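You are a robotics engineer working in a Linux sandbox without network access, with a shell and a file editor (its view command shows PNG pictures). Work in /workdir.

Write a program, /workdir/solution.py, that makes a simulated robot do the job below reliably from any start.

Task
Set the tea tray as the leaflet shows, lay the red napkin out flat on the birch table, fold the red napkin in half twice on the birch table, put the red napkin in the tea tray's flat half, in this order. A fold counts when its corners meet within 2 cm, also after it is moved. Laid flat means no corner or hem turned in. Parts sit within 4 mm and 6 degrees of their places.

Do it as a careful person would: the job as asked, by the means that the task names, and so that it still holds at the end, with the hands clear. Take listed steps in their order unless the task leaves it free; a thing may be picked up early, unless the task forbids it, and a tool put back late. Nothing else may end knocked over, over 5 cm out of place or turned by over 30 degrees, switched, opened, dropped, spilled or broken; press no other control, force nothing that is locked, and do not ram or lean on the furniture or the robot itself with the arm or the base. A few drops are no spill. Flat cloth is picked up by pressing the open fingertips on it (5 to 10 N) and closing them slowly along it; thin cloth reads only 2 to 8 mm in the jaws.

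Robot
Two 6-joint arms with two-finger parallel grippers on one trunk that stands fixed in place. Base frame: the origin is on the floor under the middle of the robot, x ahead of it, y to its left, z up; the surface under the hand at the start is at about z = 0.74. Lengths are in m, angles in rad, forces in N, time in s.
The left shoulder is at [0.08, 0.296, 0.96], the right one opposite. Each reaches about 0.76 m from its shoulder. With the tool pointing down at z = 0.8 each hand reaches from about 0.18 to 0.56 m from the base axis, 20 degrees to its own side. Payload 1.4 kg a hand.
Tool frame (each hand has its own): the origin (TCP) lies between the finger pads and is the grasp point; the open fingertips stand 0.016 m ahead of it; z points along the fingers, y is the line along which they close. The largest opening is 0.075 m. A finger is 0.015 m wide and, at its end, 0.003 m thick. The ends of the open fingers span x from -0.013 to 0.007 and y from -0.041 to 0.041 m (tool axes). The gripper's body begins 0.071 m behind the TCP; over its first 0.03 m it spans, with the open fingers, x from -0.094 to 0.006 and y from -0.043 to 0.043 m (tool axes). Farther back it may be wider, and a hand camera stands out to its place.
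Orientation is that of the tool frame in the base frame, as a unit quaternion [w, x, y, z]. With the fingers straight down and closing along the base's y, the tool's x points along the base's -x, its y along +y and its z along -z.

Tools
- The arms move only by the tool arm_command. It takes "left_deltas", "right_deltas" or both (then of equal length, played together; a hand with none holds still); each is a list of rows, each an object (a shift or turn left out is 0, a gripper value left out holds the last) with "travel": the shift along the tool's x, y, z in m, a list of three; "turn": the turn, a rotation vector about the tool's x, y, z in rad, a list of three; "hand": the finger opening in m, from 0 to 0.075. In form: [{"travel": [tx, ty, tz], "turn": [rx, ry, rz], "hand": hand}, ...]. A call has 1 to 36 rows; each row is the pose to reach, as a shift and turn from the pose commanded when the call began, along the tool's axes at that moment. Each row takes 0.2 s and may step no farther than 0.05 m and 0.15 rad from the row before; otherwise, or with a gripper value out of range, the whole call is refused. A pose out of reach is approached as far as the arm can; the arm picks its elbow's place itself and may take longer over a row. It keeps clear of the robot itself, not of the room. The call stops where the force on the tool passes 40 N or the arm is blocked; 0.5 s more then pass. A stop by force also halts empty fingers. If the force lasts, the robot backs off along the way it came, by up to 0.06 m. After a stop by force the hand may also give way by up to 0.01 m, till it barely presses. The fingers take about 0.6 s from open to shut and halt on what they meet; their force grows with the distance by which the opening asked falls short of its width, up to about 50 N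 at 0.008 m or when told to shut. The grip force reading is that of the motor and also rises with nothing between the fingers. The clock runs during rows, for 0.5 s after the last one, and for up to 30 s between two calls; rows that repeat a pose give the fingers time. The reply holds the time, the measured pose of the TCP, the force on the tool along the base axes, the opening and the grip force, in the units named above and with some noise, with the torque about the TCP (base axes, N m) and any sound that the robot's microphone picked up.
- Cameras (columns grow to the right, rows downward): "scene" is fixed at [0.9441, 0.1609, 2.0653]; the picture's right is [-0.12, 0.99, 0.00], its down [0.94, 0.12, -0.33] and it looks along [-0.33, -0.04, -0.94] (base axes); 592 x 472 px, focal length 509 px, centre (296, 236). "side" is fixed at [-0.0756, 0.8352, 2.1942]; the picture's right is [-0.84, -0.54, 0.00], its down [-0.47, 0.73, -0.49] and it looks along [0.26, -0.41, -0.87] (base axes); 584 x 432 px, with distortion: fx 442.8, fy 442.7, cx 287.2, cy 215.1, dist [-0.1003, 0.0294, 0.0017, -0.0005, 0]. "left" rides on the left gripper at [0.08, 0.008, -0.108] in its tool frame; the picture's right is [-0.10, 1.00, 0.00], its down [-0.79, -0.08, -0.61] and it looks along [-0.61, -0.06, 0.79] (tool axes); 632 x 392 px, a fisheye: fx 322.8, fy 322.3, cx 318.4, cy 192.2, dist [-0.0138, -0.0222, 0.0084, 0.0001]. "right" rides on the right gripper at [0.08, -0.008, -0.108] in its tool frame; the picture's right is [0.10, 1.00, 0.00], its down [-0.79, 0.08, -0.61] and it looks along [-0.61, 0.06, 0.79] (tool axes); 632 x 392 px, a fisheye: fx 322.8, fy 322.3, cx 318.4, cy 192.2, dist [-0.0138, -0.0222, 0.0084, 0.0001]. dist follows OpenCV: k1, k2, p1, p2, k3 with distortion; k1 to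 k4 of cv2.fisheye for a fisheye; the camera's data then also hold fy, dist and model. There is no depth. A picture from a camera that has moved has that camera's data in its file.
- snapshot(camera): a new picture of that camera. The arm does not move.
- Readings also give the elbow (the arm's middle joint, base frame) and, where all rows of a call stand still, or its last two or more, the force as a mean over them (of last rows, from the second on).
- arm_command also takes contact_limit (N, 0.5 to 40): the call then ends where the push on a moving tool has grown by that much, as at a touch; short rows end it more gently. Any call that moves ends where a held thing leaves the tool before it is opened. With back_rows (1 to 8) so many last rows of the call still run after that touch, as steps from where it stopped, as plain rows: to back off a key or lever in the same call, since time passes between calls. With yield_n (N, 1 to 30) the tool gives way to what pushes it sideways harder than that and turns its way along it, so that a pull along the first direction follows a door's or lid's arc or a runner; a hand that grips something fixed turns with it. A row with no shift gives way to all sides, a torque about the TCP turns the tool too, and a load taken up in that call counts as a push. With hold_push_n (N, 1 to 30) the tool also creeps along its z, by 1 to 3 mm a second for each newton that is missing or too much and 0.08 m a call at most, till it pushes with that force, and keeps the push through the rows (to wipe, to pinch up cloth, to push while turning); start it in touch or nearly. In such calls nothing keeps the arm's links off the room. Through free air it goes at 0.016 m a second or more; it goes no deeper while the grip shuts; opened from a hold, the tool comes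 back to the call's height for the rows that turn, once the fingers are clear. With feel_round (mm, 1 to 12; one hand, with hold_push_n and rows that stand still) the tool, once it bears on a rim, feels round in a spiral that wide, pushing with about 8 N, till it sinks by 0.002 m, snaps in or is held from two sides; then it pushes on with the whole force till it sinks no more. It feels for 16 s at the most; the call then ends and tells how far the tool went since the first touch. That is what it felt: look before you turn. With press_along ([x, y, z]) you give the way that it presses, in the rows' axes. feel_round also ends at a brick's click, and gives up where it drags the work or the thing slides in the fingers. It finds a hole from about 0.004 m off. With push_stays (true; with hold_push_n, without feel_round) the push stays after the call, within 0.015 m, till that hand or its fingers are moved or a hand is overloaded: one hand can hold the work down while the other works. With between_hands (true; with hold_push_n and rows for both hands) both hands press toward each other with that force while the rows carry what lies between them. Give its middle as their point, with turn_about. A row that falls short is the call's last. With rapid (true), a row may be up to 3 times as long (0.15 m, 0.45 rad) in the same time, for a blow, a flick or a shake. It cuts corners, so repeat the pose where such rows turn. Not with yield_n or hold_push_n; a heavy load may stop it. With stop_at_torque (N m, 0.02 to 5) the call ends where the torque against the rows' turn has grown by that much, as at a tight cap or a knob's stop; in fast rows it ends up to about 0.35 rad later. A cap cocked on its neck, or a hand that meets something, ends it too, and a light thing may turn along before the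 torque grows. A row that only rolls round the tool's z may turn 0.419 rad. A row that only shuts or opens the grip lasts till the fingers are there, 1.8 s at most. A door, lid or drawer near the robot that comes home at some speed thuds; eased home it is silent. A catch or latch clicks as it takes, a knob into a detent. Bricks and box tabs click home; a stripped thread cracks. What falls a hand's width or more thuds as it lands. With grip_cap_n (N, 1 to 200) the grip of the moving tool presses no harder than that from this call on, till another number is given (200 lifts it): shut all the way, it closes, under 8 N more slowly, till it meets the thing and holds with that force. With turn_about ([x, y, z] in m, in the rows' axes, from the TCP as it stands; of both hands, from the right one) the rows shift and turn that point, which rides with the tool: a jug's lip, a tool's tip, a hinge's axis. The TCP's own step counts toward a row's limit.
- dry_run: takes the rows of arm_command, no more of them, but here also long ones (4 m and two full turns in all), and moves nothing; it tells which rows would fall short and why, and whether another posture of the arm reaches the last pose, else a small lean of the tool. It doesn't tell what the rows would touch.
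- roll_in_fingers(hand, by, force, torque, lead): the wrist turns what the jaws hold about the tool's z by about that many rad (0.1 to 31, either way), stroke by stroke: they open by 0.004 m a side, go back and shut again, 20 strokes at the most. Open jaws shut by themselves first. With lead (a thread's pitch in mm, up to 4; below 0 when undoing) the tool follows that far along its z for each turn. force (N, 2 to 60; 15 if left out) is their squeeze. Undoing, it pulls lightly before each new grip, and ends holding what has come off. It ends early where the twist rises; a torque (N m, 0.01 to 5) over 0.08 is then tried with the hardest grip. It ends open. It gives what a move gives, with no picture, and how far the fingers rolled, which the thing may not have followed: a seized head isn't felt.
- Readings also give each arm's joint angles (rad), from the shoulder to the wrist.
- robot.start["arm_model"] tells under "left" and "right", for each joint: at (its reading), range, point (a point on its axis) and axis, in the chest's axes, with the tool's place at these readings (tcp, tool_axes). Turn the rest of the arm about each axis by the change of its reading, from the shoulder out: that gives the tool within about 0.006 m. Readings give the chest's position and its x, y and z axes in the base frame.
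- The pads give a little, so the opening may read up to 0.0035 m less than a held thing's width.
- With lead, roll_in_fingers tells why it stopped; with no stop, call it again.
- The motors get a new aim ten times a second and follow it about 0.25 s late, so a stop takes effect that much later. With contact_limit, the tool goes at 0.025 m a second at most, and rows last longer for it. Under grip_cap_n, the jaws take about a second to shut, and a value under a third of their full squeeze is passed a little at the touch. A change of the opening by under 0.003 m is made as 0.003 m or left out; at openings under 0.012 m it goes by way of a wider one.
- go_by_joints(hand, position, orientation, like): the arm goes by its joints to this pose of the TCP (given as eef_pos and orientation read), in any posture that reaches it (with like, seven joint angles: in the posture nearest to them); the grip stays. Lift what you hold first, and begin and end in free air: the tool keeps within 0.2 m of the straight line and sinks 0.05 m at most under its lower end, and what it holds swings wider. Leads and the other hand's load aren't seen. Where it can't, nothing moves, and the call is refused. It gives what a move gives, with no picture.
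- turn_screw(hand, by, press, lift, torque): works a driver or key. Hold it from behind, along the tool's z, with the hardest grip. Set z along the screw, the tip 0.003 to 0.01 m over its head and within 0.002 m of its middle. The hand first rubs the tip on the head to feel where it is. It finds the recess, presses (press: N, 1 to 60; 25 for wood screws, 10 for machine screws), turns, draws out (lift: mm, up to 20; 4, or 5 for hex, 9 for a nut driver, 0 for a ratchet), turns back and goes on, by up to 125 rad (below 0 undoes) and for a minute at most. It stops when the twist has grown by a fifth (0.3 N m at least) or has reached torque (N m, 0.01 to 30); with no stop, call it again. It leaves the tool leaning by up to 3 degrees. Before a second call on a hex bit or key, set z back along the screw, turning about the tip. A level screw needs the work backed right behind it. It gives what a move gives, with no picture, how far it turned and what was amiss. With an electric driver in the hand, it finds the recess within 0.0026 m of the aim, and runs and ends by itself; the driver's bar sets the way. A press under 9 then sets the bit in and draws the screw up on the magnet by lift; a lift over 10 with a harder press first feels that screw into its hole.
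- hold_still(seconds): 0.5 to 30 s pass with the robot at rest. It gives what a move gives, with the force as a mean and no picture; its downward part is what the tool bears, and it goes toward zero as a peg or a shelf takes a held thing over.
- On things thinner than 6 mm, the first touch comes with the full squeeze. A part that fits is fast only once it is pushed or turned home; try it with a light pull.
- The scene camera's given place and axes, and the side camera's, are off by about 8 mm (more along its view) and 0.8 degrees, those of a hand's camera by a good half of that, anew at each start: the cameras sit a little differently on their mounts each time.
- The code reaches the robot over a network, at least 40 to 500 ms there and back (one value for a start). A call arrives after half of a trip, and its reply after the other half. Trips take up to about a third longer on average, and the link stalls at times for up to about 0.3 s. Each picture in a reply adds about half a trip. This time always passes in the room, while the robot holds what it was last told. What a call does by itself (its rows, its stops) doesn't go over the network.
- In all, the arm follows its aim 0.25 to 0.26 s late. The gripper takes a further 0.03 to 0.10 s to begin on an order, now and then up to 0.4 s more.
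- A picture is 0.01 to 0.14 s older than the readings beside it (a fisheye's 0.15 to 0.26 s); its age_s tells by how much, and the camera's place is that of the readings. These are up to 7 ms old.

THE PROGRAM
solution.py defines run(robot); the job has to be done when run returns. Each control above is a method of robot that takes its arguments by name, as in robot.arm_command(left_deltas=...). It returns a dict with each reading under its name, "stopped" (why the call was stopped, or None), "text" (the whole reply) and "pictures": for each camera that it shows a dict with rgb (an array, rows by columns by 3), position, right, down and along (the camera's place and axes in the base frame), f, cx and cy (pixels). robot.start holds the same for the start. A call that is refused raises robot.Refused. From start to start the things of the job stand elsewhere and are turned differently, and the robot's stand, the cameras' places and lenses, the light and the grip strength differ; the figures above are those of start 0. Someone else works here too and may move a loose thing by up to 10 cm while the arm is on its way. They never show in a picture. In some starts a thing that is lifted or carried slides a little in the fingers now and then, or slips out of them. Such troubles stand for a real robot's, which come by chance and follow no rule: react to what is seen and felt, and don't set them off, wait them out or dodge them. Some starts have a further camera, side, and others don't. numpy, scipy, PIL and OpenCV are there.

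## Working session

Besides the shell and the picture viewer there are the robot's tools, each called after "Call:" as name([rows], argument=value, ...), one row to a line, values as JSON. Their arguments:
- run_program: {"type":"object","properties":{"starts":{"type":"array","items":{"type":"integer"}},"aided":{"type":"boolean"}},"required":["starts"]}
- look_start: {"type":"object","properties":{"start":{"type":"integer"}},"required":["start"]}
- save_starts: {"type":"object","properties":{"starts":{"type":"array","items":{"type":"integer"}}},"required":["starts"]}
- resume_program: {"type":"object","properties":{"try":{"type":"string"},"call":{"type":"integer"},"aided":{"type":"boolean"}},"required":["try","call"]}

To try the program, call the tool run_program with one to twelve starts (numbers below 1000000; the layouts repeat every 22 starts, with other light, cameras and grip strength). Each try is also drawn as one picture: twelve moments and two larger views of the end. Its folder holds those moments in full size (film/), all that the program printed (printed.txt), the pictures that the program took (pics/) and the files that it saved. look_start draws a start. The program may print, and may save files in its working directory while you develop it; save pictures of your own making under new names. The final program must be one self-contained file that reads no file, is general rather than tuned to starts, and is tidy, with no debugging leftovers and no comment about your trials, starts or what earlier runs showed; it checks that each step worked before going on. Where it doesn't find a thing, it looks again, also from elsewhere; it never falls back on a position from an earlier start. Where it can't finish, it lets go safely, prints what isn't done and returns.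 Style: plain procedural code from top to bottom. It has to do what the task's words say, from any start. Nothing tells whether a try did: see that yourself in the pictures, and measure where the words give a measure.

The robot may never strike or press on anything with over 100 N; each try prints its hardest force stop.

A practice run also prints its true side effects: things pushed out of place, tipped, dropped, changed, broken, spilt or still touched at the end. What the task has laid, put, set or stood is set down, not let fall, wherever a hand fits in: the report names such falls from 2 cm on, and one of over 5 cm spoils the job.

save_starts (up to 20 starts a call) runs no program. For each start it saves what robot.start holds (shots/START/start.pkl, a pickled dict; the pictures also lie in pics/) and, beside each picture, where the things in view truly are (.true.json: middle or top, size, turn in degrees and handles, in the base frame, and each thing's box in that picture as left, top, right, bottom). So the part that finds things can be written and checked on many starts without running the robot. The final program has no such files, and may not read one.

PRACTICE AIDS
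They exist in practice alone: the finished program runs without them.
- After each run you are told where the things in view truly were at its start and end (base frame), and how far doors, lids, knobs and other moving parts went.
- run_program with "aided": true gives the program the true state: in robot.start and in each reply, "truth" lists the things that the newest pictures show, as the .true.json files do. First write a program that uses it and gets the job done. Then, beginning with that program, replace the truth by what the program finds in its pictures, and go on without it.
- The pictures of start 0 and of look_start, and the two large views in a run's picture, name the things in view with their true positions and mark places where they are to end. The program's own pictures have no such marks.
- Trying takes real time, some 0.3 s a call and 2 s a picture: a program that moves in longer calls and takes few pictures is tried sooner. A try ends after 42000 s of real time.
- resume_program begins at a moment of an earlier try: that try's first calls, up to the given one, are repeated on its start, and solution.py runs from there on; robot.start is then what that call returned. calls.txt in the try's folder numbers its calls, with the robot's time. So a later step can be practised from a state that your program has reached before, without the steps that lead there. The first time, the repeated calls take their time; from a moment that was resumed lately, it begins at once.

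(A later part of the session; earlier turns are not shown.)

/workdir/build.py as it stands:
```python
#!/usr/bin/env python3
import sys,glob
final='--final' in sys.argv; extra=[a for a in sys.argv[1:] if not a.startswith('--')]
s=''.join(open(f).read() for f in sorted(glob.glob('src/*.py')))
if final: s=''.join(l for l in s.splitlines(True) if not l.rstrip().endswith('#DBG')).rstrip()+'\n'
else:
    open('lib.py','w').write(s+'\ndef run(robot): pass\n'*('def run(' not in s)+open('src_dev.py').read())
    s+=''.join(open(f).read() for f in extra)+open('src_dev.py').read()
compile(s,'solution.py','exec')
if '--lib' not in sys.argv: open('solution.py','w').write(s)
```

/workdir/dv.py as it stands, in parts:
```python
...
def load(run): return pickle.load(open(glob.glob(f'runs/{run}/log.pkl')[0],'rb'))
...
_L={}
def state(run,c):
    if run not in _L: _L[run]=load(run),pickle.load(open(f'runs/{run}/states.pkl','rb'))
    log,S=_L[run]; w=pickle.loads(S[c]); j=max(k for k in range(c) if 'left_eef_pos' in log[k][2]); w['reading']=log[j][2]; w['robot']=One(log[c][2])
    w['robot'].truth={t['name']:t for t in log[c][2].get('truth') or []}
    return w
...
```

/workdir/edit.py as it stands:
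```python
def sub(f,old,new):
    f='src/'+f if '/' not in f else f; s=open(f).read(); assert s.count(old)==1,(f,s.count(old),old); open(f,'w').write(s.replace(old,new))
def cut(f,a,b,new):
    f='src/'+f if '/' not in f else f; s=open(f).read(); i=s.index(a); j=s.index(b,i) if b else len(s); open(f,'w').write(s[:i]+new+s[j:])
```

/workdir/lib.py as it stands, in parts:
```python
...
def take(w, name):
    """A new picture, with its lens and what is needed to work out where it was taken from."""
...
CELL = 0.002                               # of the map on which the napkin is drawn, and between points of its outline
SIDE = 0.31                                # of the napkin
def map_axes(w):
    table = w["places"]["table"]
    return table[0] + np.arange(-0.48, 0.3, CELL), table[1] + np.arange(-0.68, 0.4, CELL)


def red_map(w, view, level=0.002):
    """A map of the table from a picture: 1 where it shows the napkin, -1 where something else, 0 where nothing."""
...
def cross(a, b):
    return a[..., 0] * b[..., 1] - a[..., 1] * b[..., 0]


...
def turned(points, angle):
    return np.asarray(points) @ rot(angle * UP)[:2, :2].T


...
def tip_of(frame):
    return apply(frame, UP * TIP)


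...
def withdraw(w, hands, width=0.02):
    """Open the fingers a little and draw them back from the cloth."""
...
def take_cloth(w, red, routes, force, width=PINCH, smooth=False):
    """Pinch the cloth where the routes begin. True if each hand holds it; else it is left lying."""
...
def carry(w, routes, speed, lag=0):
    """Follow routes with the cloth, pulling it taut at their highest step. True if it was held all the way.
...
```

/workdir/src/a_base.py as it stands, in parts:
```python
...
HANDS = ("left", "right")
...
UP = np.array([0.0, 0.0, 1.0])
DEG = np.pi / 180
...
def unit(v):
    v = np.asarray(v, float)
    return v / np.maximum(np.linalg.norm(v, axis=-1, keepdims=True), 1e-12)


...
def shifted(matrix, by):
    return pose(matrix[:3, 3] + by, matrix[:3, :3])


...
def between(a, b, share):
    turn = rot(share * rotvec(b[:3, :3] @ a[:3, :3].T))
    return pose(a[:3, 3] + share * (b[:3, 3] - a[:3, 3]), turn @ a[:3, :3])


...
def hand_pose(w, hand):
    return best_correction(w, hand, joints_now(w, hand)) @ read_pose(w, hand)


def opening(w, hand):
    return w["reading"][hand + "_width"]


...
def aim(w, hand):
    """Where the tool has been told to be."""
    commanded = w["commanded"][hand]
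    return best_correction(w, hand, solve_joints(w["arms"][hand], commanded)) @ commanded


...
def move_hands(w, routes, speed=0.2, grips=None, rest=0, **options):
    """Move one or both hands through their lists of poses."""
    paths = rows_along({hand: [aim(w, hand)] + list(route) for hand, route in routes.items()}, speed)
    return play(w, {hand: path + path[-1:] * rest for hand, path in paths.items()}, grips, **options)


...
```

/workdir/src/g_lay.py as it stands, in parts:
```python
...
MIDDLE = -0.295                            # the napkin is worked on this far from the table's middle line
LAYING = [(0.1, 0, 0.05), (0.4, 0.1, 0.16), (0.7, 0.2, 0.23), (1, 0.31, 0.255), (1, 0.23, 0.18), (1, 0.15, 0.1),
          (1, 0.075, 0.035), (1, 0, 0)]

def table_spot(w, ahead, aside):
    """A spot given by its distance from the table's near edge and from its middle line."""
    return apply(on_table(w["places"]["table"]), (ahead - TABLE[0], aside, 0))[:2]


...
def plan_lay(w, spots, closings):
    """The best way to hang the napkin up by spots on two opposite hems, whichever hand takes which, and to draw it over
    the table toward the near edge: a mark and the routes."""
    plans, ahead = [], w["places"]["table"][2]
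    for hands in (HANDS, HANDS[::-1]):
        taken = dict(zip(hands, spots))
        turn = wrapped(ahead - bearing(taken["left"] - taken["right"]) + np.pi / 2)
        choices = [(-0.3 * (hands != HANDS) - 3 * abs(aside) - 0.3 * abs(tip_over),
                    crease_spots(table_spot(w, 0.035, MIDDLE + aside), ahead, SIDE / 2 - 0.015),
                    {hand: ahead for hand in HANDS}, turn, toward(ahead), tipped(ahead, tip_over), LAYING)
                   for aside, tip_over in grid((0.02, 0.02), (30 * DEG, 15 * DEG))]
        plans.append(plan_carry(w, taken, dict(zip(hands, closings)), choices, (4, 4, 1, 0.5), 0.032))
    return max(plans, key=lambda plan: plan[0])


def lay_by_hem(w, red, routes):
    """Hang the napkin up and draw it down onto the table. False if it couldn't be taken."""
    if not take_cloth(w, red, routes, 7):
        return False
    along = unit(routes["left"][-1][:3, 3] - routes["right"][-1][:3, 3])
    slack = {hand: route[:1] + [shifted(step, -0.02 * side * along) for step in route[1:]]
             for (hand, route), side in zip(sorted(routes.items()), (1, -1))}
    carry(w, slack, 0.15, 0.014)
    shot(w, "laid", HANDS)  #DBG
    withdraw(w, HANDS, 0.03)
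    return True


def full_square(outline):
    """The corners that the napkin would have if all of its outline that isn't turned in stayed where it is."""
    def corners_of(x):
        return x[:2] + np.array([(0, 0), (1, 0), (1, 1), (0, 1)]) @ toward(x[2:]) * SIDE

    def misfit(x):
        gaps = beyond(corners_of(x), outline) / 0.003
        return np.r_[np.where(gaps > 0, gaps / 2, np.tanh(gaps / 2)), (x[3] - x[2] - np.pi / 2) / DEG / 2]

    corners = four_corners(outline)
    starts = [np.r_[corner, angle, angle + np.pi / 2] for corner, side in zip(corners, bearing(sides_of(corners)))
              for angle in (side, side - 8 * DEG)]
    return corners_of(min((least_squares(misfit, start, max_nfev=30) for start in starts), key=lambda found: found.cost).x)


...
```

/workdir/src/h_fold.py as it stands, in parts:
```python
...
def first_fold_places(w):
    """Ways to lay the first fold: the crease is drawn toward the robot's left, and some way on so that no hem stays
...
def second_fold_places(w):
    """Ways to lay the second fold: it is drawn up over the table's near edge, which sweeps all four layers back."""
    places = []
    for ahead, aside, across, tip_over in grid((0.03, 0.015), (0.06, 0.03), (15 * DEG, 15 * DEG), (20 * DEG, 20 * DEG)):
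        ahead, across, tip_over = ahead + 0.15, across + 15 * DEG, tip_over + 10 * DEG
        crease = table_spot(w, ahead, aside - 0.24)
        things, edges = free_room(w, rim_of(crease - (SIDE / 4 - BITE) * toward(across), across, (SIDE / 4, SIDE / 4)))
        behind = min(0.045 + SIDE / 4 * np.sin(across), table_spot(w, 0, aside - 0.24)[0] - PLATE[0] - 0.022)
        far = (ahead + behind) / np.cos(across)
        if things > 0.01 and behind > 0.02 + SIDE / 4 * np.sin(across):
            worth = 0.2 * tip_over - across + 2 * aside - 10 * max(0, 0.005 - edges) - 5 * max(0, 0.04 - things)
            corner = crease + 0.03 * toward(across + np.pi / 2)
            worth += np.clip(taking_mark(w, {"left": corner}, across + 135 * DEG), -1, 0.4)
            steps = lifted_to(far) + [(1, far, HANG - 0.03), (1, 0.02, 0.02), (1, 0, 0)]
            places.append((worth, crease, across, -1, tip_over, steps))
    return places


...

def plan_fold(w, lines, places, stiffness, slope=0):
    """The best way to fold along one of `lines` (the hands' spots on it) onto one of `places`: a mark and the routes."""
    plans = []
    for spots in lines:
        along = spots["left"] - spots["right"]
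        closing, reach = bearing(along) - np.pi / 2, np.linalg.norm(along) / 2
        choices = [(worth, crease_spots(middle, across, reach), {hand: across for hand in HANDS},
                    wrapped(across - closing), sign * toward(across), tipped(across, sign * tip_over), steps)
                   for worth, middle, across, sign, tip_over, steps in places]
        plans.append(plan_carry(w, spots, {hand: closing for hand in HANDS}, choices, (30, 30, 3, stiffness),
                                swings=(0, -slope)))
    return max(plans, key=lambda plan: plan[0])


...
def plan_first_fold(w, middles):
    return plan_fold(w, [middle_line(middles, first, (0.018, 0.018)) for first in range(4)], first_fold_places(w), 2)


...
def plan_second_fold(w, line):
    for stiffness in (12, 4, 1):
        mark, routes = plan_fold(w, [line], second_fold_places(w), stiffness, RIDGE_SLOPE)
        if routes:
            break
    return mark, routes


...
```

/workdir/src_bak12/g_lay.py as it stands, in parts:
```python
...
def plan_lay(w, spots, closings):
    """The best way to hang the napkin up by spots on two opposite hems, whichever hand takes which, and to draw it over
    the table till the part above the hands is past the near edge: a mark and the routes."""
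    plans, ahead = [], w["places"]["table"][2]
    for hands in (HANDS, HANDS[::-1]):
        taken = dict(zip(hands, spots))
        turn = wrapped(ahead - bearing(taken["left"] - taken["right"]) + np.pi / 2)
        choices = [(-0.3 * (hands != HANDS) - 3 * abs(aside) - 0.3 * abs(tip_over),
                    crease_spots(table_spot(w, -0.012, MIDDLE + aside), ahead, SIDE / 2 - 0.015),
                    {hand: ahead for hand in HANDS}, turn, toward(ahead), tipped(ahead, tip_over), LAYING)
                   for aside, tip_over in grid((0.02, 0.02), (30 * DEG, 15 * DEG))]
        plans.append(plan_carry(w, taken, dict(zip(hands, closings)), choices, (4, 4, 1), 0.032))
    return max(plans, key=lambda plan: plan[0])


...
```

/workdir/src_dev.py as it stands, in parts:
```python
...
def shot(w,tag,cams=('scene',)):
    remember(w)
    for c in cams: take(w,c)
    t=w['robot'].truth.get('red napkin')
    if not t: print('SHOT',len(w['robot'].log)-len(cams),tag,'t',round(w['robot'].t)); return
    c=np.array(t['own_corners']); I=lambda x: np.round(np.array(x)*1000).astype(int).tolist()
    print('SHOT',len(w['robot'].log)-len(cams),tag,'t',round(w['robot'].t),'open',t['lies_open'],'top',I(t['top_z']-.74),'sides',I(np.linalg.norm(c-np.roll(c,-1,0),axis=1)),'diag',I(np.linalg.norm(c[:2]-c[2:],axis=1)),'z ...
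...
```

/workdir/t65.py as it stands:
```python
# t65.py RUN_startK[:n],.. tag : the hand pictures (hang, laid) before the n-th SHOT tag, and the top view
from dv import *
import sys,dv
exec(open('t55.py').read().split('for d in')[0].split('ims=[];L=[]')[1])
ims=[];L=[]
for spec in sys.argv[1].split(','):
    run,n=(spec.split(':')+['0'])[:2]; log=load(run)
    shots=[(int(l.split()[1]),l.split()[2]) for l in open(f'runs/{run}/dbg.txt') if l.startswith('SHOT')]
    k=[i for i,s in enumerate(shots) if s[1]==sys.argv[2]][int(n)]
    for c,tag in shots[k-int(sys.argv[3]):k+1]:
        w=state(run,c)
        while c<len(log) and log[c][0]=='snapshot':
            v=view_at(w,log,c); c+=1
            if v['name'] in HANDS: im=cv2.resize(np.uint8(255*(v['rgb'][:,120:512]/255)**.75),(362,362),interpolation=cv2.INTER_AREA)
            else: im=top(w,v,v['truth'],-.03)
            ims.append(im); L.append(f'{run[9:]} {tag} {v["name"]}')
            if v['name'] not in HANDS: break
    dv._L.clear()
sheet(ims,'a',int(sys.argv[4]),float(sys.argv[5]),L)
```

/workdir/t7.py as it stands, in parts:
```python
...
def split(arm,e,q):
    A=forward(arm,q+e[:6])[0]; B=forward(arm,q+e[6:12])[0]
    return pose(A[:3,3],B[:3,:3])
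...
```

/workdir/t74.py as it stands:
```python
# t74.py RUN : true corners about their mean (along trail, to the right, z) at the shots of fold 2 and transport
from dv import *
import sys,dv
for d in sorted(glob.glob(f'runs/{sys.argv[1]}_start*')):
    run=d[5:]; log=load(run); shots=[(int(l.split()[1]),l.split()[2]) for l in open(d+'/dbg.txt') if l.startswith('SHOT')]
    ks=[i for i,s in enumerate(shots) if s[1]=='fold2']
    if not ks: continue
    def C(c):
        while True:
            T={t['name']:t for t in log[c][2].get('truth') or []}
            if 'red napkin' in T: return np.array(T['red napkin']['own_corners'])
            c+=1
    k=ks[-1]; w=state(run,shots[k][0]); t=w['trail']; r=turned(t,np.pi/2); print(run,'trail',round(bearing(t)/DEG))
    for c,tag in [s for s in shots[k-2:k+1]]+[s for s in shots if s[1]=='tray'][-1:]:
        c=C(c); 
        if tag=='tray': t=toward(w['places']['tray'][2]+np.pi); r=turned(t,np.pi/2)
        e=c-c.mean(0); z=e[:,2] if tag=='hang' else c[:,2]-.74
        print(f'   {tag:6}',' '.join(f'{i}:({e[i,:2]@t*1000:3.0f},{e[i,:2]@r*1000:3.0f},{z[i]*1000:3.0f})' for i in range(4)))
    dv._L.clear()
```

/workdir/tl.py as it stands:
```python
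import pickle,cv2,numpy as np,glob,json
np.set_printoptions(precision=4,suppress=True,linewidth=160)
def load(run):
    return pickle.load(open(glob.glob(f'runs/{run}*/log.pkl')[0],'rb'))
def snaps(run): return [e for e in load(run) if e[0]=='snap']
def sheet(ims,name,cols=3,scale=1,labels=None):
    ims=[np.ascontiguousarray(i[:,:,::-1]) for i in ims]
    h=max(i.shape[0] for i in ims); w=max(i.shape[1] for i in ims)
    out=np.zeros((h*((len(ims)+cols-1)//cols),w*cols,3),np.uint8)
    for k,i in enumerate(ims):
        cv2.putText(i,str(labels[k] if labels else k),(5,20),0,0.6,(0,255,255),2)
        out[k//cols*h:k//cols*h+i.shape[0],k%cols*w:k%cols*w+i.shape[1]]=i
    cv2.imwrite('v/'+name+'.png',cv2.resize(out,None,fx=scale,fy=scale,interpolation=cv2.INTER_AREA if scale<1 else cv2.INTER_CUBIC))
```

```bash
cd /workdir && python3 - <<'E'
from edit import *
sub('g_lay.py','''LAYING = [(0.1, 0, 0.05), (0.4, 0.1, 0.16), (0.7, 0.2, 0.23), (1, 0.31, 0.255), (1, 0.23, 0.18), (1, 0.15, 0.1),
          (1, 0.075, 0.035), (1, 0, 0)]''','''LAYING = [(0.1, 0, 0.05), (0.4, 0.115, 0.16), (0.7, 0.23, 0.23), (1, 0.355, 0.255), (1, 0.275, 0.18), (1, 0.195, 0.1),
          (1, 0.12, 0.06), (1, 0.057, 0.048), (1, 0, 0)]''')
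sub('g_lay.py','table_spot(w, 0.035, MIDDLE + aside), ahead, SIDE / 2 - 0.015)','table_spot(w, -0.012, MIDDLE + aside), ahead, SIDE / 2 - 0.015)')
cut('g_lay.py','def lay_by_hem','def full_square','''def lay_by_hem(w, red, routes):
    """Hang the napkin up and draw it down onto the table; and if enough of it lies there to hold the rest, on over the
    near edge, so that the end beyond the fingers falls open. False if it couldn't be taken."""
    if not take_cloth(w, red, routes, 7):
        return False
    along = unit(routes["left"][-1][:3, 3] - routes["right"][-1][:3, 3])
    slack = {hand: route[:1] + [shifted(step, -0.02 * side * along) for step in route[1:-1]]
             for (hand, route), side in zip(sorted(routes.items()), (1, -1))}
    held = carry(w, slack, 0.15, 0.014)
    rows = map_axes(w)[0] > table_spot(w, 0.13, MIDDLE)[0]
    lying = np.sum(red_map(w, take(w, w["fixed"][0]))[rows] > 0) * CELL ** 2 / SIDE
    print("  lying", held, round(lying * 1000))  #DBG
    share = np.clip((lying - 0.045) / 0.04, 0.15, 1) if held else 0.15
    ends = {hand: shifted(route[-1], (aim(w, hand) - route[-2])[:3, 3] + (1 - share) * (route[-2] - route[-1])[:3, 3] * (1, 1, 0))
            for hand, route in routes.items()}
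    move_hands(w, {hand: [between(aim(w, hand), shifted(end, 0.025 * UP), 0.8), end] for hand, end in ends.items()}, 0.08, rest=2)
    shot(w, "laid", HANDS)  #DBG
    withdraw(w, HANDS, 0.03)
    return True


''')
E
python3 t74.py 112 | grep -v hang; python3 t74.py 113 | grep -v hang
```

```text
112_start242 trail 180
   laid   0:( -5, 10,  1) 1:( -1,-10,  9) 2:(  6,  1,  2) 3:(  1, -0,  1)
   fold2  0:( -5,  9,  1) 1:( -1,-10, 10) 2:(  6,  0,  2) 3:(  1,  0,  1)
   tray   0:( -1,  5,  6) 1:( -7, -7, 16) 2:(  4,  0,  7) 3:(  4,  2,  6)
112_start243 trail 180
   laid   0:(  1, -4,  1) 1:(-14,  1, 14) 2:(  9,  2,  2) 3:(  4,  1,  1)
   fold2  0:(  0, -4,  1) 1:(-12,  3,  9) 2:(  8,  2,  2) 3:(  4, -0,  1)
   tray   0:(  0,  3,  6) 1:( -9, -2, 12) 2:(  8, -1,  7) 3:(  0,  1,  6)
112_start244 trail 180
   laid   0:( -6, 12,  1) 1:( -7, -3, 12) 2:(  4, -2,  1) 3:(  7, -7,  1)
   fold2  0:( -5, 12,  1) 1:( -5, -2, 11) 2:(  4, -3,  1) 3:(  7, -8,  1)
   tray   0:( -5,  5,  6) 1:( -1,  1, 15) 2:(  2, -1,  6) 3:(  4, -6,  6)
112_start245 trail 180
   laid   0:( -6,  9,  1) 1:( -2, -4, 10) 2:(  6, -2,  1) 3:(  1, -2,  1)
   fold2  0:( -6,  8,  1) 1:( -1, -4,  9) 2:(  7, -3,  1) 3:(  1, -2,  1)
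   tray   0:(  1,  6,  6) 1:(-14, -4, 14) 2:(  6, -2,  7) 3:(  6,  0,  6)
112_start246 trail 180
   laid   0:( 10, 22,  1) 1:(  4,-20,  0) 2:(-19,-20,  1) 3:(  6, 18,  2)
   fold2  0:( 10, 22,  1) 1:(  3,-20,  0) 2:(-21,-21,  1) 3:(  6, 19,  2)
   tray   0:( 10, 11,  6) 1:( 12,-32,  6) 2:(-24, 12,  6) 3:(  1,  9,  7)
112_start248 trail 180
   laid   0:(  1, -8,  1) 1:(-12,  8, 10) 2:(  5,  4,  2) 3:(  5, -3,  2)
   fold2  0:( -0, -8,  1) 1:( -9,  7,  9) 2:(  5,  4,  2) 3:(  5, -3,  2)
   tray   0:( -0, -8,  1) 1:( -9,  7,  9) 2:(  5,  4,  2) 3:(  5, -3,  2)
112_start250 trail 180
   laid   0:( -3,  1,  1) 1:( -1, -4,  8) 2:(  1,  5,  1) 3:(  3, -1,  1)
   fold2  0:( -3,  1,  0) 1:( -0, -3,  7) 2:(  1,  5,  1) 3:(  3, -2,  1)
   tray   0:( -6,  7,  6) 1:( -5, -1, 14) 2:(  4, -3,  7) 3:(  7, -4,  6)
112_start252 trail 180
   laid   0:( -7,  1,  1) 1:(-10, 10,  4) 2:( 11,  2,  1) 3:(  7,-14,  1)
   fold2  0:( -8,  1,  1) 1:( -8, 10,  4) 2:( 10,  2,  1) 3:(  6,-13,  1)
   tray   0:(-11,  2,  6) 1:(  0,  2,  9) 2:(  7,  7,  6) 3:(  3,-12,  6)
112_start254 trail 180
   laid   0:(  3, -5,  1) 1:(-10, -3,  6) 2:(  4,  5,  2) 3:(  3,  3,  1)
   fold2  0:(  2, -5,  1) 1:( -8, -1,  6) 2:(  4,  4,  2) 3:(  3,  2,  1)
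   tray   0:( -1, -1,  6) 1:( -4,  2, 10) 2:(  3,  0,  7) 3:(  1, -2,  6)
112_start256 trail 180
   laid   0:( -5,  0,  1) 1:(  0, -3,  8) 2:(  5,  2,  3) 3:(  0,  0,  2)
   fold2  0:( -6,  1,  1) 1:(  0, -2,  8) 2:(  5,  2,  2) 3:(  0, -0,  1)
   tray   0:( -6,  7,  6) 1:(  4,-15, 12) 2:(  5,  2,  6) 3:( -2,  5,  6)
112_start258 trail 180
   laid   0:( -1, -6,  1) 1:( -3,  2,  5) 2:(  1,  6,  2) 3:(  2, -2,  2)
   fold2  0:( -1, -7,  1) 1:( -1,  3,  5) 2:(  1,  6,  2) 3:(  2, -3,  2)
   tray   0:( -2, -1,  6) 1:( -1,  0, 10) 2:(  2,  2,  7) 3:(  1, -2,  6)
113_start247 trail 180
   laid   0:( -3,  2,  1) 1:(  2, -5,  8) 2:(  1,  1,  2) 3:(  0,  1,  1)
   fold2  0:( -3,  2,  1) 1:(  3, -5,  7) 2:(  1,  1,  2) 3:( -0,  1,  1)
   tray   0:(  1,  3,  6) 1:( -5, -2, 13) 2:(  1, -0,  7) 3:(  3, -0,  6)
113_start251 trail 180
   laid   0:( -5, 10,  1) 1:(  2,-10,  9) 2:(  2,  1,  2) 3:(  2, -1,  1)
   fold2  0:( -6,  9,  1) 1:(  2, -8, 10) 2:(  2,  1,  1) 3:(  3, -1,  1)
   tray   0:( -6,  8,  6) 1:(  2, -5, 14) 2:(  3, -2,  6) 3:(  2, -0,  6)
113_start257 trail 180
   laid   0:( -4,  6,  1) 1:(  3, -9,  4) 2:(  1,  1,  2) 3:(  1,  1,  1)
   fold2  0:( -5,  6,  1) 1:(  3, -9,  4) 2:(  2,  1,  2) 3:(  1,  1,  1)
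   tray   0:(  0,  4,  6) 1:( -5, -2,  9) 2:(  1, -3,  7) 3:(  3,  0,  6)
113_start259 trail 180
   laid   0:( -4,  1,  1) 1:( -1, -1,  6) 2:(  2,  1,  2) 3:(  3, -0,  1)
   fold2  0:( -4,  1,  1) 1:( -1, -1,  6) 2:(  1,  1,  2) 3:(  3, -1,  1)
   tray   0:( -3,  2,  6) 1:( -1, -1, 10) 2:(  2, -1,  7) 3:(  3, -1,  6)
113_start260 trail 180
   laid   0:( -3,  8,  1) 1:( -5, -4, 12) 2:(  2,  0,  2) 3:(  5, -5,  1)
   fold2  0:( -3,  8,  1) 1:( -4, -3, 12) 2:(  2,  1,  2) 3:(  5, -5,  1)
   tray   0:( -1,  6,  7) 1:(-10, -1, 16) 2:(  3, -4,  8) 3:(  7, -1,  7)
113_start262 trail 180
   laid   0:( -3,  1,  1) 1:(  1, -8,  4) 2:(  0,  7,  2) 3:(  2,  0,  2)
   fold2  0:( -4,  1,  1) 1:(  2, -8,  4) 2:(  1,  6,  2) 3:(  2,  0,  2)
   tray   0:(  1,  2,  6) 1:( -5, -3,  9) 2:( -0,  2,  8) 3:(  4, -0,  6)
113_start263 trail 180
   laid   0:(-48,-39,  1) 1:(-14, 67,  1) 2:( 52,  7,-13) 3:(  9,-34, 12)
   fold2  0:(-49,-41,  1) 1:(-11, 72,  1) 2:( 52,  7,-18) 3:(  8,-37,  8)
113_start264 trail 180
   laid   0:(-10, 20,-17) 1:(  1, -8, -5) 2:(  6,-17,-21) 3:(  2,  6,-28)
   fold2  0:(-10, 20,-18) 1:(  3, -9, -8) 2:(  6,-17,-24) 3:(  2,  6,-30)
113_start277 trail 180
   laid   0:( -2, -4,  1) 1:( -5,  0, 12) 2:(  3,  3,  2) 3:(  5,  1,  2)
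   fold2  0:( -3, -4,  1) 1:( -4,  1, 12) 2:(  3,  3,  2) 3:(  5, -0,  2)
   tray   0:( -5, 10,  6) 1:( -5, -3, 16) 2:(  2, -2,  7) 3:(  7, -5,  6)
```

```bash
cd /workdir && (python3 t74.py 112; python3 t74.py 113) | grep -v -e tray -e fold2 | paste - - - | sed 's/trail 180//; s/  */ /g; s/( /(/g; s/, /,/g' | cut -c1-200; python3 t65.py 112_start242,113_start251,112_start248,112_start258 fold2 4 7 0.6
```

```text
112_start242 	 hang 0:(-17,6,-1) 1:(20,-11,9) 2:(7,6,-5) 3:(-11,-2,-2)	 laid 0:(-5,10,1) 1:(-1,-10,9) 2:(6,1,2) 3:(1,-0,1)
112_start243 	 hang 0:(-13,-5,-3) 1:(16,-1,12) 2:(9,4,-9) 3:(-14,1,-2)	 laid 0:(1,-4,1) 1:(-14,1,14) 2:(9,2,2) 3:(4,1,1)
112_start244 	 hang 0:(-12,11,1) 1:(16,-7,10) 2:(1,1,-4) 3:(-6,-4,-8)	 laid 0:(-6,12,1) 1:(-7,-3,12) 2:(4,-2,1) 3:(7,-7,1)
112_start245 	 hang 0:(-13,3,1) 1:(12,-6,9) 2:(3,6,-2) 3:(-2,-4,-6)	 laid 0:(-6,9,1) 1:(-2,-4,10) 2:(6,-2,1) 3:(1,-2,1)
112_start246 	 hang 0:(13,16,-8) 1:(-6,-5,-6) 2:(-19,-15,12) 3:(13,5,3)	 laid 0:(10,22,1) 1:(4,-20,0) 2:(-19,-20,1) 3:(6,18,2)
112_start248 	 hang 0:(-21,-5,-3) 1:(17,4,16) 2:(3,4,-6) 3:(0,-4,-8)	 laid 0:(1,-8,1) 1:(-12,8,10) 2:(5,4,2) 3:(5,-3,2)
112_start250 	 hang 0:(-15,-1,2) 1:(13,-2,5) 2:(3,4,-2) 3:(-0,-0,-6)	 laid 0:(-3,1,1) 1:(-1,-4,8) 2:(1,5,1) 3:(3,-1,1)
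112_start252 	 hang 0:(-16,-4,-4) 1:(15,14,23) 2:(6,3,-9) 3:(-5,-13,-8)	 laid 0:(-7,1,1) 1:(-10,10,4) 2:(11,2,1) 3:(7,-14,1)
112_start254 	 hang 0:(-16,-5,-3) 1:(12,-10,11) 2:(7,8,-2) 3:(-2,7,-4)	 laid 0:(3,-5,1) 1:(-10,-3,6) 2:(4,5,2) 3:(3,3,1)
112_start256 	 hang 0:(-15,0,0) 1:(16,-5,7) 2:(10,2,-4) 3:(-10,3,-3)	 laid 0:(-5,0,1) 1:(0,-3,8) 2:(5,2,3) 3:(0,0,2)
112_start258 	 hang 0:(-23,-7,-2) 1:(23,2,6) 2:(20,7,0) 3:(-19,-2,-6)	 laid 0:(-1,-6,1) 1:(-3,2,5) 2:(1,6,2) 3:(2,-2,2)
113_start247 	 hang 0:(-12,2,-1) 1:(16,-7,4) 2:(4,5,1) 3:(-7,-1,-4)	 laid 0:(-3,2,1) 1:(2,-5,8) 2:(1,1,2) 3:(0,1,1)
113_start251 	 hang 0:(-5,5,-1) 1:(13,-8,6) 2:(-0,4,0) 3:(-7,-2,-6)	 laid 0:(-5,10,1) 1:(2,-10,9) 2:(2,1,2) 3:(2,-1,1)
113_start257 	 hang 0:(-10,1,-2) 1:(9,-6,6) 2:(5,4,0) 3:(-3,2,-4)	 laid 0:(-4,6,1) 1:(3,-9,4) 2:(1,1,2) 3:(1,1,1)
113_start259 	 hang 0:(-14,-5,-2) 1:(12,-0,9) 2:(5,2,-1) 3:(-3,2,-4)	 laid 0:(-4,1,1) 1:(-1,-1,6) 2:(2,1,2) 3:(3,-0,1)
113_start260 	 hang 0:(-15,5,-2) 1:(15,-7,9) 2:(2,4,-1) 3:(-3,-3,-7)	 laid 0:(-3,8,1) 1:(-5,-4,12) 2:(2,0,2) 3:(5,-5,1)
113_start262 	 hang 0:(-12,3,0) 1:(12,-11,4) 2:(6,7,0) 3:(-5,1,-5)	 laid 0:(-3,1,1) 1:(1,-8,4) 2:(0,7,2) 3:(2,0,2)
113_start263 	 hang 0:(-39,-30,-10) 1:(32,55,32) 2:(31,4,-15) 3:(-23,-28,-9)	 laid 0:(-48,-39,1) 1:(-14,67,1) 2:(52,7,-13) 3:(9,-34,12)
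113_start264 	 hang 0:(-41,-7,7) 1:(60,10,-2) 2:(23,5,-13) 3:(-42,-7,6)	 laid 0:(-10,20,-17) 1:(1,-8,-5) 2:(6,-17,-21) 3:(2,6,-28)
113_start277 	 hang 0:(-26,-2,-2) 1:(19,-1,10) 2:(11,6,-2) 3:(-4,-2,-8)	 laid 0:(-2,-4,1) 1:(-5,0,12) 2:(3,3,2) 3:(5,1,2)
```

View /workdir/v/a.png

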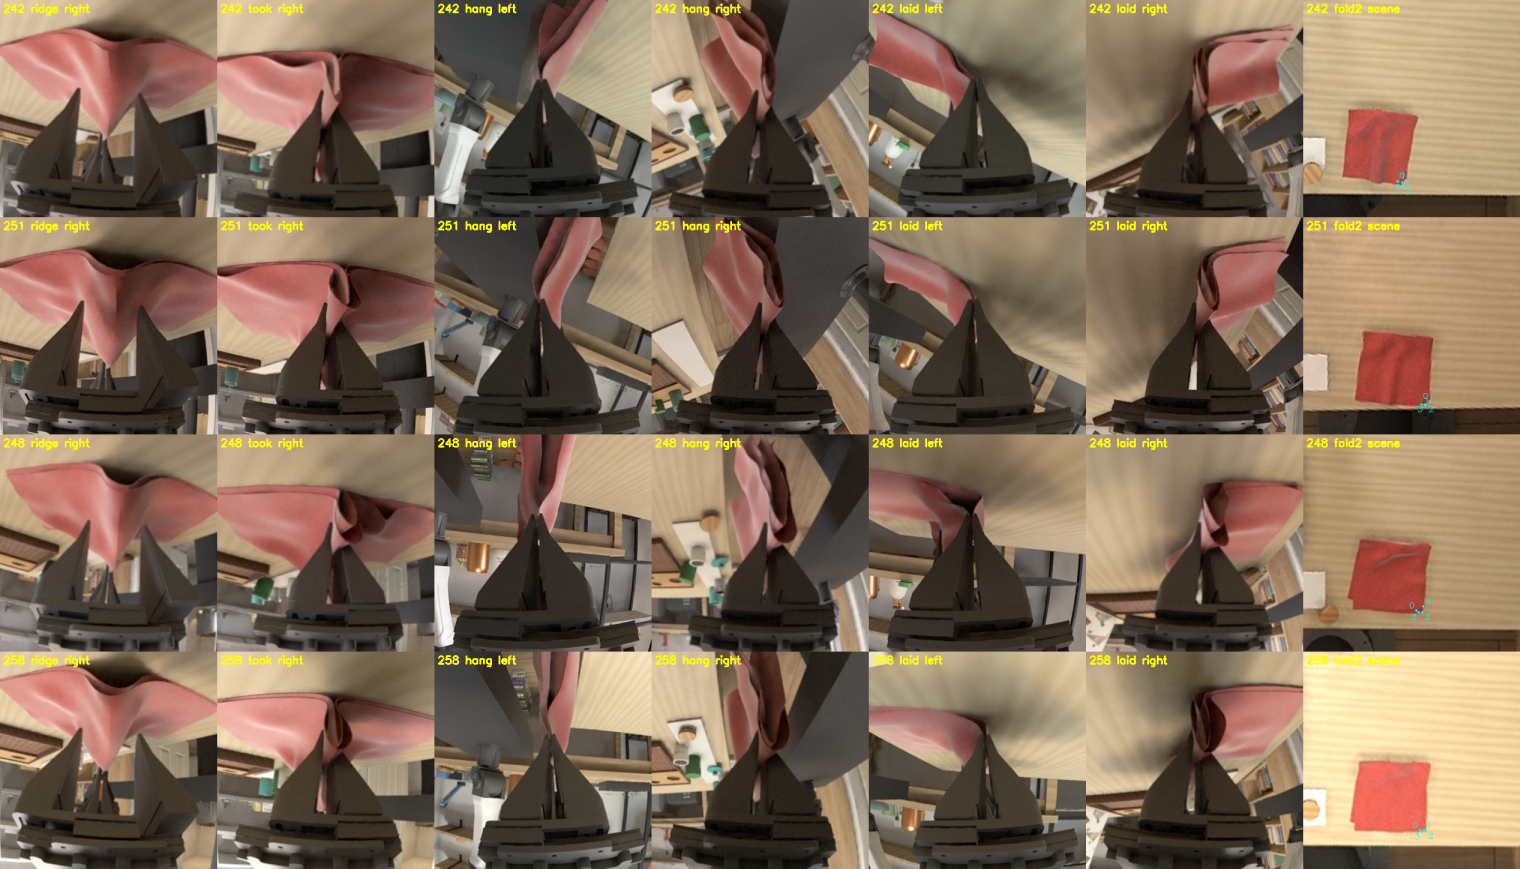

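```bash
cd /workdir && cat > t78.py <<'E'
# t78.py RUNS : hands' geometry in fold 2 vs. corner offsets
from dv import *
import sys,dv
for r in sys.argv[1].split(','):
  for d in sorted(glob.glob(f'runs/{r}_start*')):
    run=d[5:]; log=load(run); shots=[(int(l.split()[1]),l.split()[2]) for l in open(d+'/dbg.txt') if l.startswith('SHOT')]
    ks=[i for i,s in enumerate(shots) if s[1]=='took']
    if not ks or len(shots)<ks[0]+4: continue
    def C(c):
        while True:
            T={t['name']:t for t in log[c][2].get('truth') or []}
            if 'red napkin' in T: return np.array(T['red napkin']['own_corners'])
            c+=1
    k=ks[0]; out=''
    for c,tag in shots[k:k+3]:
        w=state(run,c); P=[hand_pose(w,h) for h in HANDS]; T=[tip_of(p) for p in P]
        al=unit((T[1]-T[0])*(1,1,0)); ac=np.cross(UP,al)
        sw=[np.arctan2(p[:3,2]@al,-p[2,2])/DEG for p in P]; yaw=[np.arcsin(np.sign(p[:3,1]@ac)*p[:3,1]@al)/DEG for p in P]
        if tag=='took': s0=sw; y0=yaw; out+=f' d{np.linalg.norm(T[1]-T[0])*1000:4.0f} z{(T[0][2]-.74)*1000:3.0f},{(T[1][2]-.74)*1000:3.0f} yaw{yaw[0]:3.0f},{yaw[1]:3.0f} w{opening(w,"left")*1e4:3.0f},{opening(w,"right")*1e4:3.0f}'
        if tag=='hang': out+=f' | d{np.linalg.norm(T[1]-T[0])*1000:4.0f} dz{(T[0][2]-T[1][2])*1000:3.0f} swing{sw[0]-s0[0]:4.0f},{sw[1]-s0[1]:4.0f} yaw{yaw[0]:3.0f},{yaw[1]:3.0f} tip{np.arctan2(P[0][:3,2]@ac,-P[0][2,2])/DEG:4.0f}'
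    w=state(run,shots[k+3][0]); t=w['trail']; rr=turned(t,np.pi/2); c=C(shots[k+3][0])*1000
    print(run[9:],out,f'| side out{(c[0]-c[1])[:2]@rr:4.0f} in{(c[3]-c[2])[:2]@rr:4.0f} along out{(c[0]-c[1])[:2]@t:4.0f} in{(c[3]-c[2])[:2]@t:4.0f} in-out{(c[2]+c[3]-c[0]-c[1])[:2]@t/2:4.0f} gap{cdist(c,c).max():4.0f}')
    dv._L.clear()
E
python3 t78.py 112,113
```

```text
242  d  89 z 63, 10 yaw  1,  1 w 20, 35 | d  87 dz 19 swing   0,  -3 yaw-17, -2 tip -15 | side out  19 in  -0 along out  -4 in  -5 in-out   6 gap  21
243  d  85 z 63, 10 yaw  1,  1 w 23, 30 | d  83 dz 17 swing  10,   9 yaw -2, -2 tip  -8 | side out  -7 in  -2 along out  12 in  -4 in-out  12 gap  21
244  d  91 z 64, 10 yaw  1, -0 w 22, 36 | d  86 dz 20 swing   1,   1 yaw-17, -8 tip -14 | side out  14 in  -5 along out   0 in   3 in-out  10 gap  23
245  d  90 z 64, 12 yaw  1, -0 w 19, 28 | d  91 dz 17 swing   0,   8 yaw-16, -3 tip -14 | side out  12 in   1 along out  -5 in  -6 in-out   8 gap  17
246  d  82 z 62, 10 yaw  3,  2 w 23, 26 | d  78 dz 19 swing   2,  -0 yaw -2, -2 tip  -8 | side out  42 in  40 along out   7 in  27 in-out -14 gap  53
248  d  92 z 64, 11 yaw  2,  1 w 20, 31 | d  91 dz 21 swing   5,   9 yaw-16, -1 tip   7 | side out -15 in  -7 along out   9 in   0 in-out  10 gap  19
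250  d  92 z 64, 11 yaw -2, -1 w 22, 33 | d  91 dz 22 swing   8,   9 yaw -4, -2 tip  -4 | side out   4 in  -7 along out  -3 in   2 in-out   4 gap  10
252  d  93 z 65, 10 yaw -0,  0 w 19, 27 | d  87 dz 21 swing   0,  -3 yaw-17, -2 tip -14 | side out  -9 in -15 along out   0 in  -4 in-out  16 gap  27
254  d  90 z 64, 10 yaw  1, -0 w 22, 35 | d  87 dz 20 swing   0,   9 yaw -1, -2 tip  -8 | side out  -4 in  -2 along out  10 in  -1 in-out   6 gap  14
256  d  90 z 63, 11 yaw  3,  2 w 21, 31 | d  85 dz 27 swing   9,   8 yaw -2, -2 tip  -7 | side out   3 in  -2 along out  -6 in  -5 in-out   6 gap  11
258  d  90 z 65, 14 yaw  2,  1 w 21, 37 | d  93 dz 19 swing   0,  10 yaw -2, -2 tip  -7 | side out -10 in  -9 along out   0 in   1 in-out   2 gap  13
247  d  91 z 63,  9 yaw  0,  0 w 23, 29 | d  85 dz 22 swing   8,   9 yaw -3, -3 tip  -5 | side out   7 in  -0 along out  -6 in  -1 in-out   0 gap  11
251  d  92 z 61, 10 yaw  4,  4 w 20, 29 | d  85 dz 21 swing   5,   8 yaw -3, -3 tip -26 | side out  18 in  -2 along out  -7 in   1 in-out   4 gap  21
257  d  89 z 64, 10 yaw  0,  0 w 22, 31 | d  89 dz 19 swing   0,   8 yaw-17, -2 tip -14 | side out  15 in  -0 along out  -7 in  -1 in-out   2 gap  17
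259  d  89 z 62,  9 yaw  0,  0 w 20, 31 | d  88 dz 23 swing   5,   8 yaw -2, -2 tip -28 | side out   2 in  -2 along out  -3 in   2 in-out   4 gap   7
260  d  93 z 63, 10 yaw  3,  3 w 21, 35 | d  90 dz 18 swing   0,   8 yaw-16, -2 tip -16 | side out  11 in  -6 along out   1 in   3 in-out   7 gap  16
262  d  91 z 64, 13 yaw -1, -0 w 23, 32 | d  87 dz 23 swing   9,   9 yaw -3, -2 tip  -5 | side out   9 in  -6 along out  -5 in   1 in-out   2 gap  14
263  d  91 z 66, 10 yaw -0, -0 w 21, 18 | d  92 dz 21 swing   8,  10 yaw -3, -3 tip  -6 | side out-114 in -44 along out -39 in -45 in-out  60 gap 120
264  d  90 z 65, 10 yaw -1, -1 w 18,  0 | d  92 dz 17 swing   3,  -3 yaw -2, -0 tip -28 | side out  29 in  23 along out -13 in  -4 in-out   8 gap  41
277  d  91 z 63, 13 yaw  1,  2 w 21, 28 | d  89 dz 20 swing   7,   9 yaw-20, -4 tip  -7 | side out  -6 in  -4 along out   1 in   2 in-out   8 gap  14
```

```bash
cd /workdir && cat t33.py && python3 - <<'E'
from edit import *
sub('h_fold.py','''def plan_fold(w, lines, places, stiffness, slope=0):
    """The best way to fold along one of `lines` (the hands' spots on it) onto one of `places`: a mark and the routes."""''','''def plan_fold(w, lines, places, stiffness, slope=0):
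    """The best way to fold along one of `lines` (the hands' spots on it) onto one of `places`: a mark and the routes.

    `stiffness` weighs not twisting the cloth and not swinging it in its own plane.
    """''')
sub('h_fold.py','choices, (30, 30, 3, stiffness),','choices, (30, 30, *stiffness),')
sub('h_fold.py','first_fold_places(w), 2)','first_fold_places(w), (3, 2))')
sub('h_fold.py','for stiffness in (12, 4, 1):','for stiffness in ((30, 12), (3, 12), (3, 4), (3, 1)):')
sub('h_fold.py','worth = 0.2 * tip_over - across','worth = -0.5 * abs(tip_over - 10 * DEG) - across')
E
./build.py --lib
```

```text
from t32 import *
import time,lib
def uv(w,p): return tuple(int(x) for x in np.round(table_coords(w,p[:2])*100))
def mids(mid,ang,hv): return mid+turned(np.array([(1,0),(0,1),(-1,0),(0,-1)])*hv,ang)
def D(R): return R and str(describe(R)).replace(' ','').replace("'",'')
def chain(w,u,v,ang):
    m,R=plan_first_fold(w,mids(table_spot(w,u,v),ang*DEG,(SIDE/2,SIDE/2))); out=f'  {u} {v} {ang}: f1 {m:.2f} {D(R)}'
    if not R: return out
    e=np.array([tip_of(R[h][-1])[:2] for h in HANDS]); c=bearing(e[0]-e[1])-np.pi/2; C=e.mean(0)-BITE*toward(c)
    m,R=plan_second_fold(w,{'left':C+.011*toward(c),'right':C+(SIDE/2-RIDGE_INSET)*toward(c)})
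    out+=f' a{round(c/DEG)} C{uv(w,C)} f2 {m:.2f} {D(R)}'
    if not R: return out
    e=np.array([tip_of(R[h][-1])[:2] for h in HANDS]); c=bearing(e[0]-e[1])-np.pi/2; K=e[0]+BITE*toward(c)+.011*toward(c+np.pi/2); inw=c-135*DEG
    m,R=plan_to_tray(w,K,inw)
    return out+f' K{uv(w,K)} tray {m:.2f} {D(R)}'
if __name__=='__main__':
  for s in map(int,sys.argv[1].split(',')):
    w,T=ready(s); print(s,w['places']['table'][:2])
    for a in eval(sys.argv[2]): t=time.time(); print(chain(w,*a),round(time.time()-t),flush=True)
```

```bash
cd /workdir && (timeout 500 python3 t33.py 0,3,10,8,12 "[(.175,-.28,0)]" > o1.txt 2>&1 & timeout 500 python3 t33.py 16,14,1,6,7 "[(.175,-.28,0)]" > o2.txt 2>&1; wait; paste - - < o1.txt; paste - - < o2.txt)
```

```text
0 [0.63 0.17]	  0.175 -0.28 0: f1 1.92 {l:[(-90,10),(-150,36)],r:[(90,10),(65,31)]} a-61 C(21, -24) f2 0.26 {l:[(-61,40),(-90,48)],r:[(-61,30),(-90,36)]} K(19, -18) tray 0.33 {l:[(-136,10),(-116,30)]} 5
3 [0.63 0.12]	  0.175 -0.28 0: f1 1.77 {l:[(-90,10),(-148,42)],r:[(90,20),(-20,31)]} a-76 C(15, -21) f2 0.31 {l:[(-76,40),(-90,48)],r:[(-256,40),(90,41)]} K(17, -18) tray 0.33 {l:[(-135,10),(-120,30)]} 5
10 [0.63 0.22]	  0.175 -0.28 0: f1 2.30 {l:[(90,20),(-3,35)],r:[(90,20),(-20,31)]} a-76 C(16, -20) f2 0.31 {l:[(-76,40),(-90,48)],r:[(-256,40),(90,41)]} K(17, -18) tray 0.29 {l:[(45,10),(45,42)]} 4
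8 [0.68 0.07]	  0.175 -0.28 0: f1 2.32 {l:[(-90,20),(-117,44)],r:[(90,20),(27,38)]} a-46 C(10, -17) f2 0.60 {l:[(-46,40),(-90,49)],r:[(-46,30),(-90,22)]} K(15, -12) tray 0.33 {l:[(-135,0),(-119,16)]} 6
12 [0.68 0.12]	  0.175 -0.28 0: f1 2.26 {l:[(-90,10),(-135,36)],r:[(90,20),(45,40)]} a-45 C(12, -26) f2 -0.04 {l:[(-45,48),(-90,49)],r:[(-45,20),(-90,22)]} K(15, -18) tray 0.21 {l:[(45,10),(43,42)]} 9
16 [0.68 0.17]	  0.175 -0.28 0: f1 2.50 {l:[(-90,0),(-132,35)],r:[(90,10),(48,34)]} a-60 C(16, -15) f2 0.82 {l:[(-60,40),(-90,41)],r:[(-240,40),(90,31)]} K(17, -15) tray 0.29 {l:[(45,10),(43,42)]} 6
14 [0.68 0.22]	  0.175 -0.28 0: f1 2.69 {l:[(-90,10),(-132,39)],r:[(90,10),(30,36)]} a-60 C(16, -28) f2 0.67 {l:[(-60,40),(-90,41)],r:[(-240,30),(90,31)]} K(17, -15) tray 0.29 {l:[(45,10),(45,42)]} 8
1 [0.73 0.12]	  0.175 -0.28 0: f1 2.49 {l:[(-90,30),(-132,39)],r:[(90,10),(12,34)]} a-61 C(10, -13) f2 0.72 {l:[(-61,40),(-90,41)],r:[(-241,40),(90,31)]} K(15, -12) tray 0.37 {l:[(45,10),(45,40)]} 4
6 [0.73 0.17]	  0.175 -0.28 0: f1 2.66 {l:[(-90,20),(-132,35)],r:[(90,10),(48,34)]} a-60 C(12, -15) f2 0.67 {l:[(-60,40),(-90,41)],r:[(-240,30),(90,31)]} K(17, -15) tray 0.29 {l:[(45,10),(45,42)]} 3
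7 [0.78 0.07]	  0.175 -0.28 0: f1 -inf None 0
```

```bash
cd /workdir && python3 t65.py 113_start263,113_start264,113_start259,112_start246:1 fold2 4 7 0.55; grep -A14 "^FOLD1" runs/113_start264/dbg.txt | cut -c1-200;  grep -A14 "^FOLD1" runs/113_start263/dbg.txt | cut -c1-200
```

```text
FOLD1 10:308 20:315 21:10 30:3 31:310 32:317 [145. 314. 157. 313.] 8 0.493
CHECKPOINT fold1_710 call 710 t 1431.3
  fold 0.58 {'l': [(-61, 40), (-90, 48)], 'r': [(-241, 30), (90, 41)]}
  fresh red 0.04
  look 716 [  0.    0.    0.6 121. ] [ 0.9 -0.5  5.2  4.1 -0.2  0.3  0.   0.   0.   0.   0. ]
  cloth shift left [ 2. -0.] 0.97
  look 717 [  0.9  245.     0.71 134.  ] [  0.   -3.1  -0.4 -13.9 -11.6  -0.9  -0.7   0.2  -0.1   0.    0. ]
  cloth shift right [-2. -0.] 0.98
  above {'l': array([-0.8, -0.1, 10.2])}
  press {'l': (array([ 1.8, -2.4, -0.4]), 10.0, 0.2)}
  press {'l': (array([ 2.4, -2.4, -0.6]), 9.8, 0.2)}
  press {'l': (array([ 2.7, -1.7,  0.2]), 6.1, 0.3)}
  pinch {'l': (0.0018, array([ 2.3, -2. , -1.7]))}
SHOT 738 ridge t 1491 open 0.44 top 70 sides [304, 10, 312, 2] diag [311, 306] z [2, 9, 1, 1] w [18, 448]
SHOT 748 took t 1506 open 0.44 top 73 sides [304, 11, 312, 2] diag [311, 306] z [2, 9, 1, 1] w [18, 0]
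FOLD1 10:306 20:314 21:8 30:5 31:303 32:312 [155. 313. 152. 315.] 4 0.502
CHECKPOINT fold1_648 call 648 t 1218.0
  fold 0.72 {'l': [(-57, 40), (-90, 49)], 'r': [(-237, 30), (90, 22)]}
  fresh red 0.0
  look 654 [  1.    12.     0.69 136.  ] [-1.1 -1.5  0.1  5.1  0.7 -4.5 -0.   0.2  1.   0.   0. ]
  cloth shift left [ 2. -0.] 0.96
  look 655 [  0.89 302.     0.73 127.  ] [  6.4  -1.3   5.3 -12.6  -5.1  19.   -1.2   0.7   0.2   0.    0. ]
  cloth shift right [-0.  2.] 0.99
  !! 662 1249.6 ['right hand out of reach, approached as far as the arm can: row 5 (row 5: joint 4 at its end (1 is at the shoulder); short by 0.008 m and 0.0 rad)']
  above {'l': array([-0.9,  1.3, 10.1])}
  press {'l': (array([-0.8, -0.9, -1.2]), 6.9, 0.1)}
  press {'l': (array([ 1.1, -1.2, -2.5]), 11.3, 0.1)}
  press {'l': (array([ 0.9, -1.6, -2.3]), 11.1, 0.1)}
  pinch {'l': (0.0021, array([ 2.9, -2.7, -0.8]))}
SHOT 676 ridge t 1275 open 0.42 top 80 sides [290, 8, 296, 5] diag [298, 289] z [1, 1, 1, 1] w [21, 447]
```

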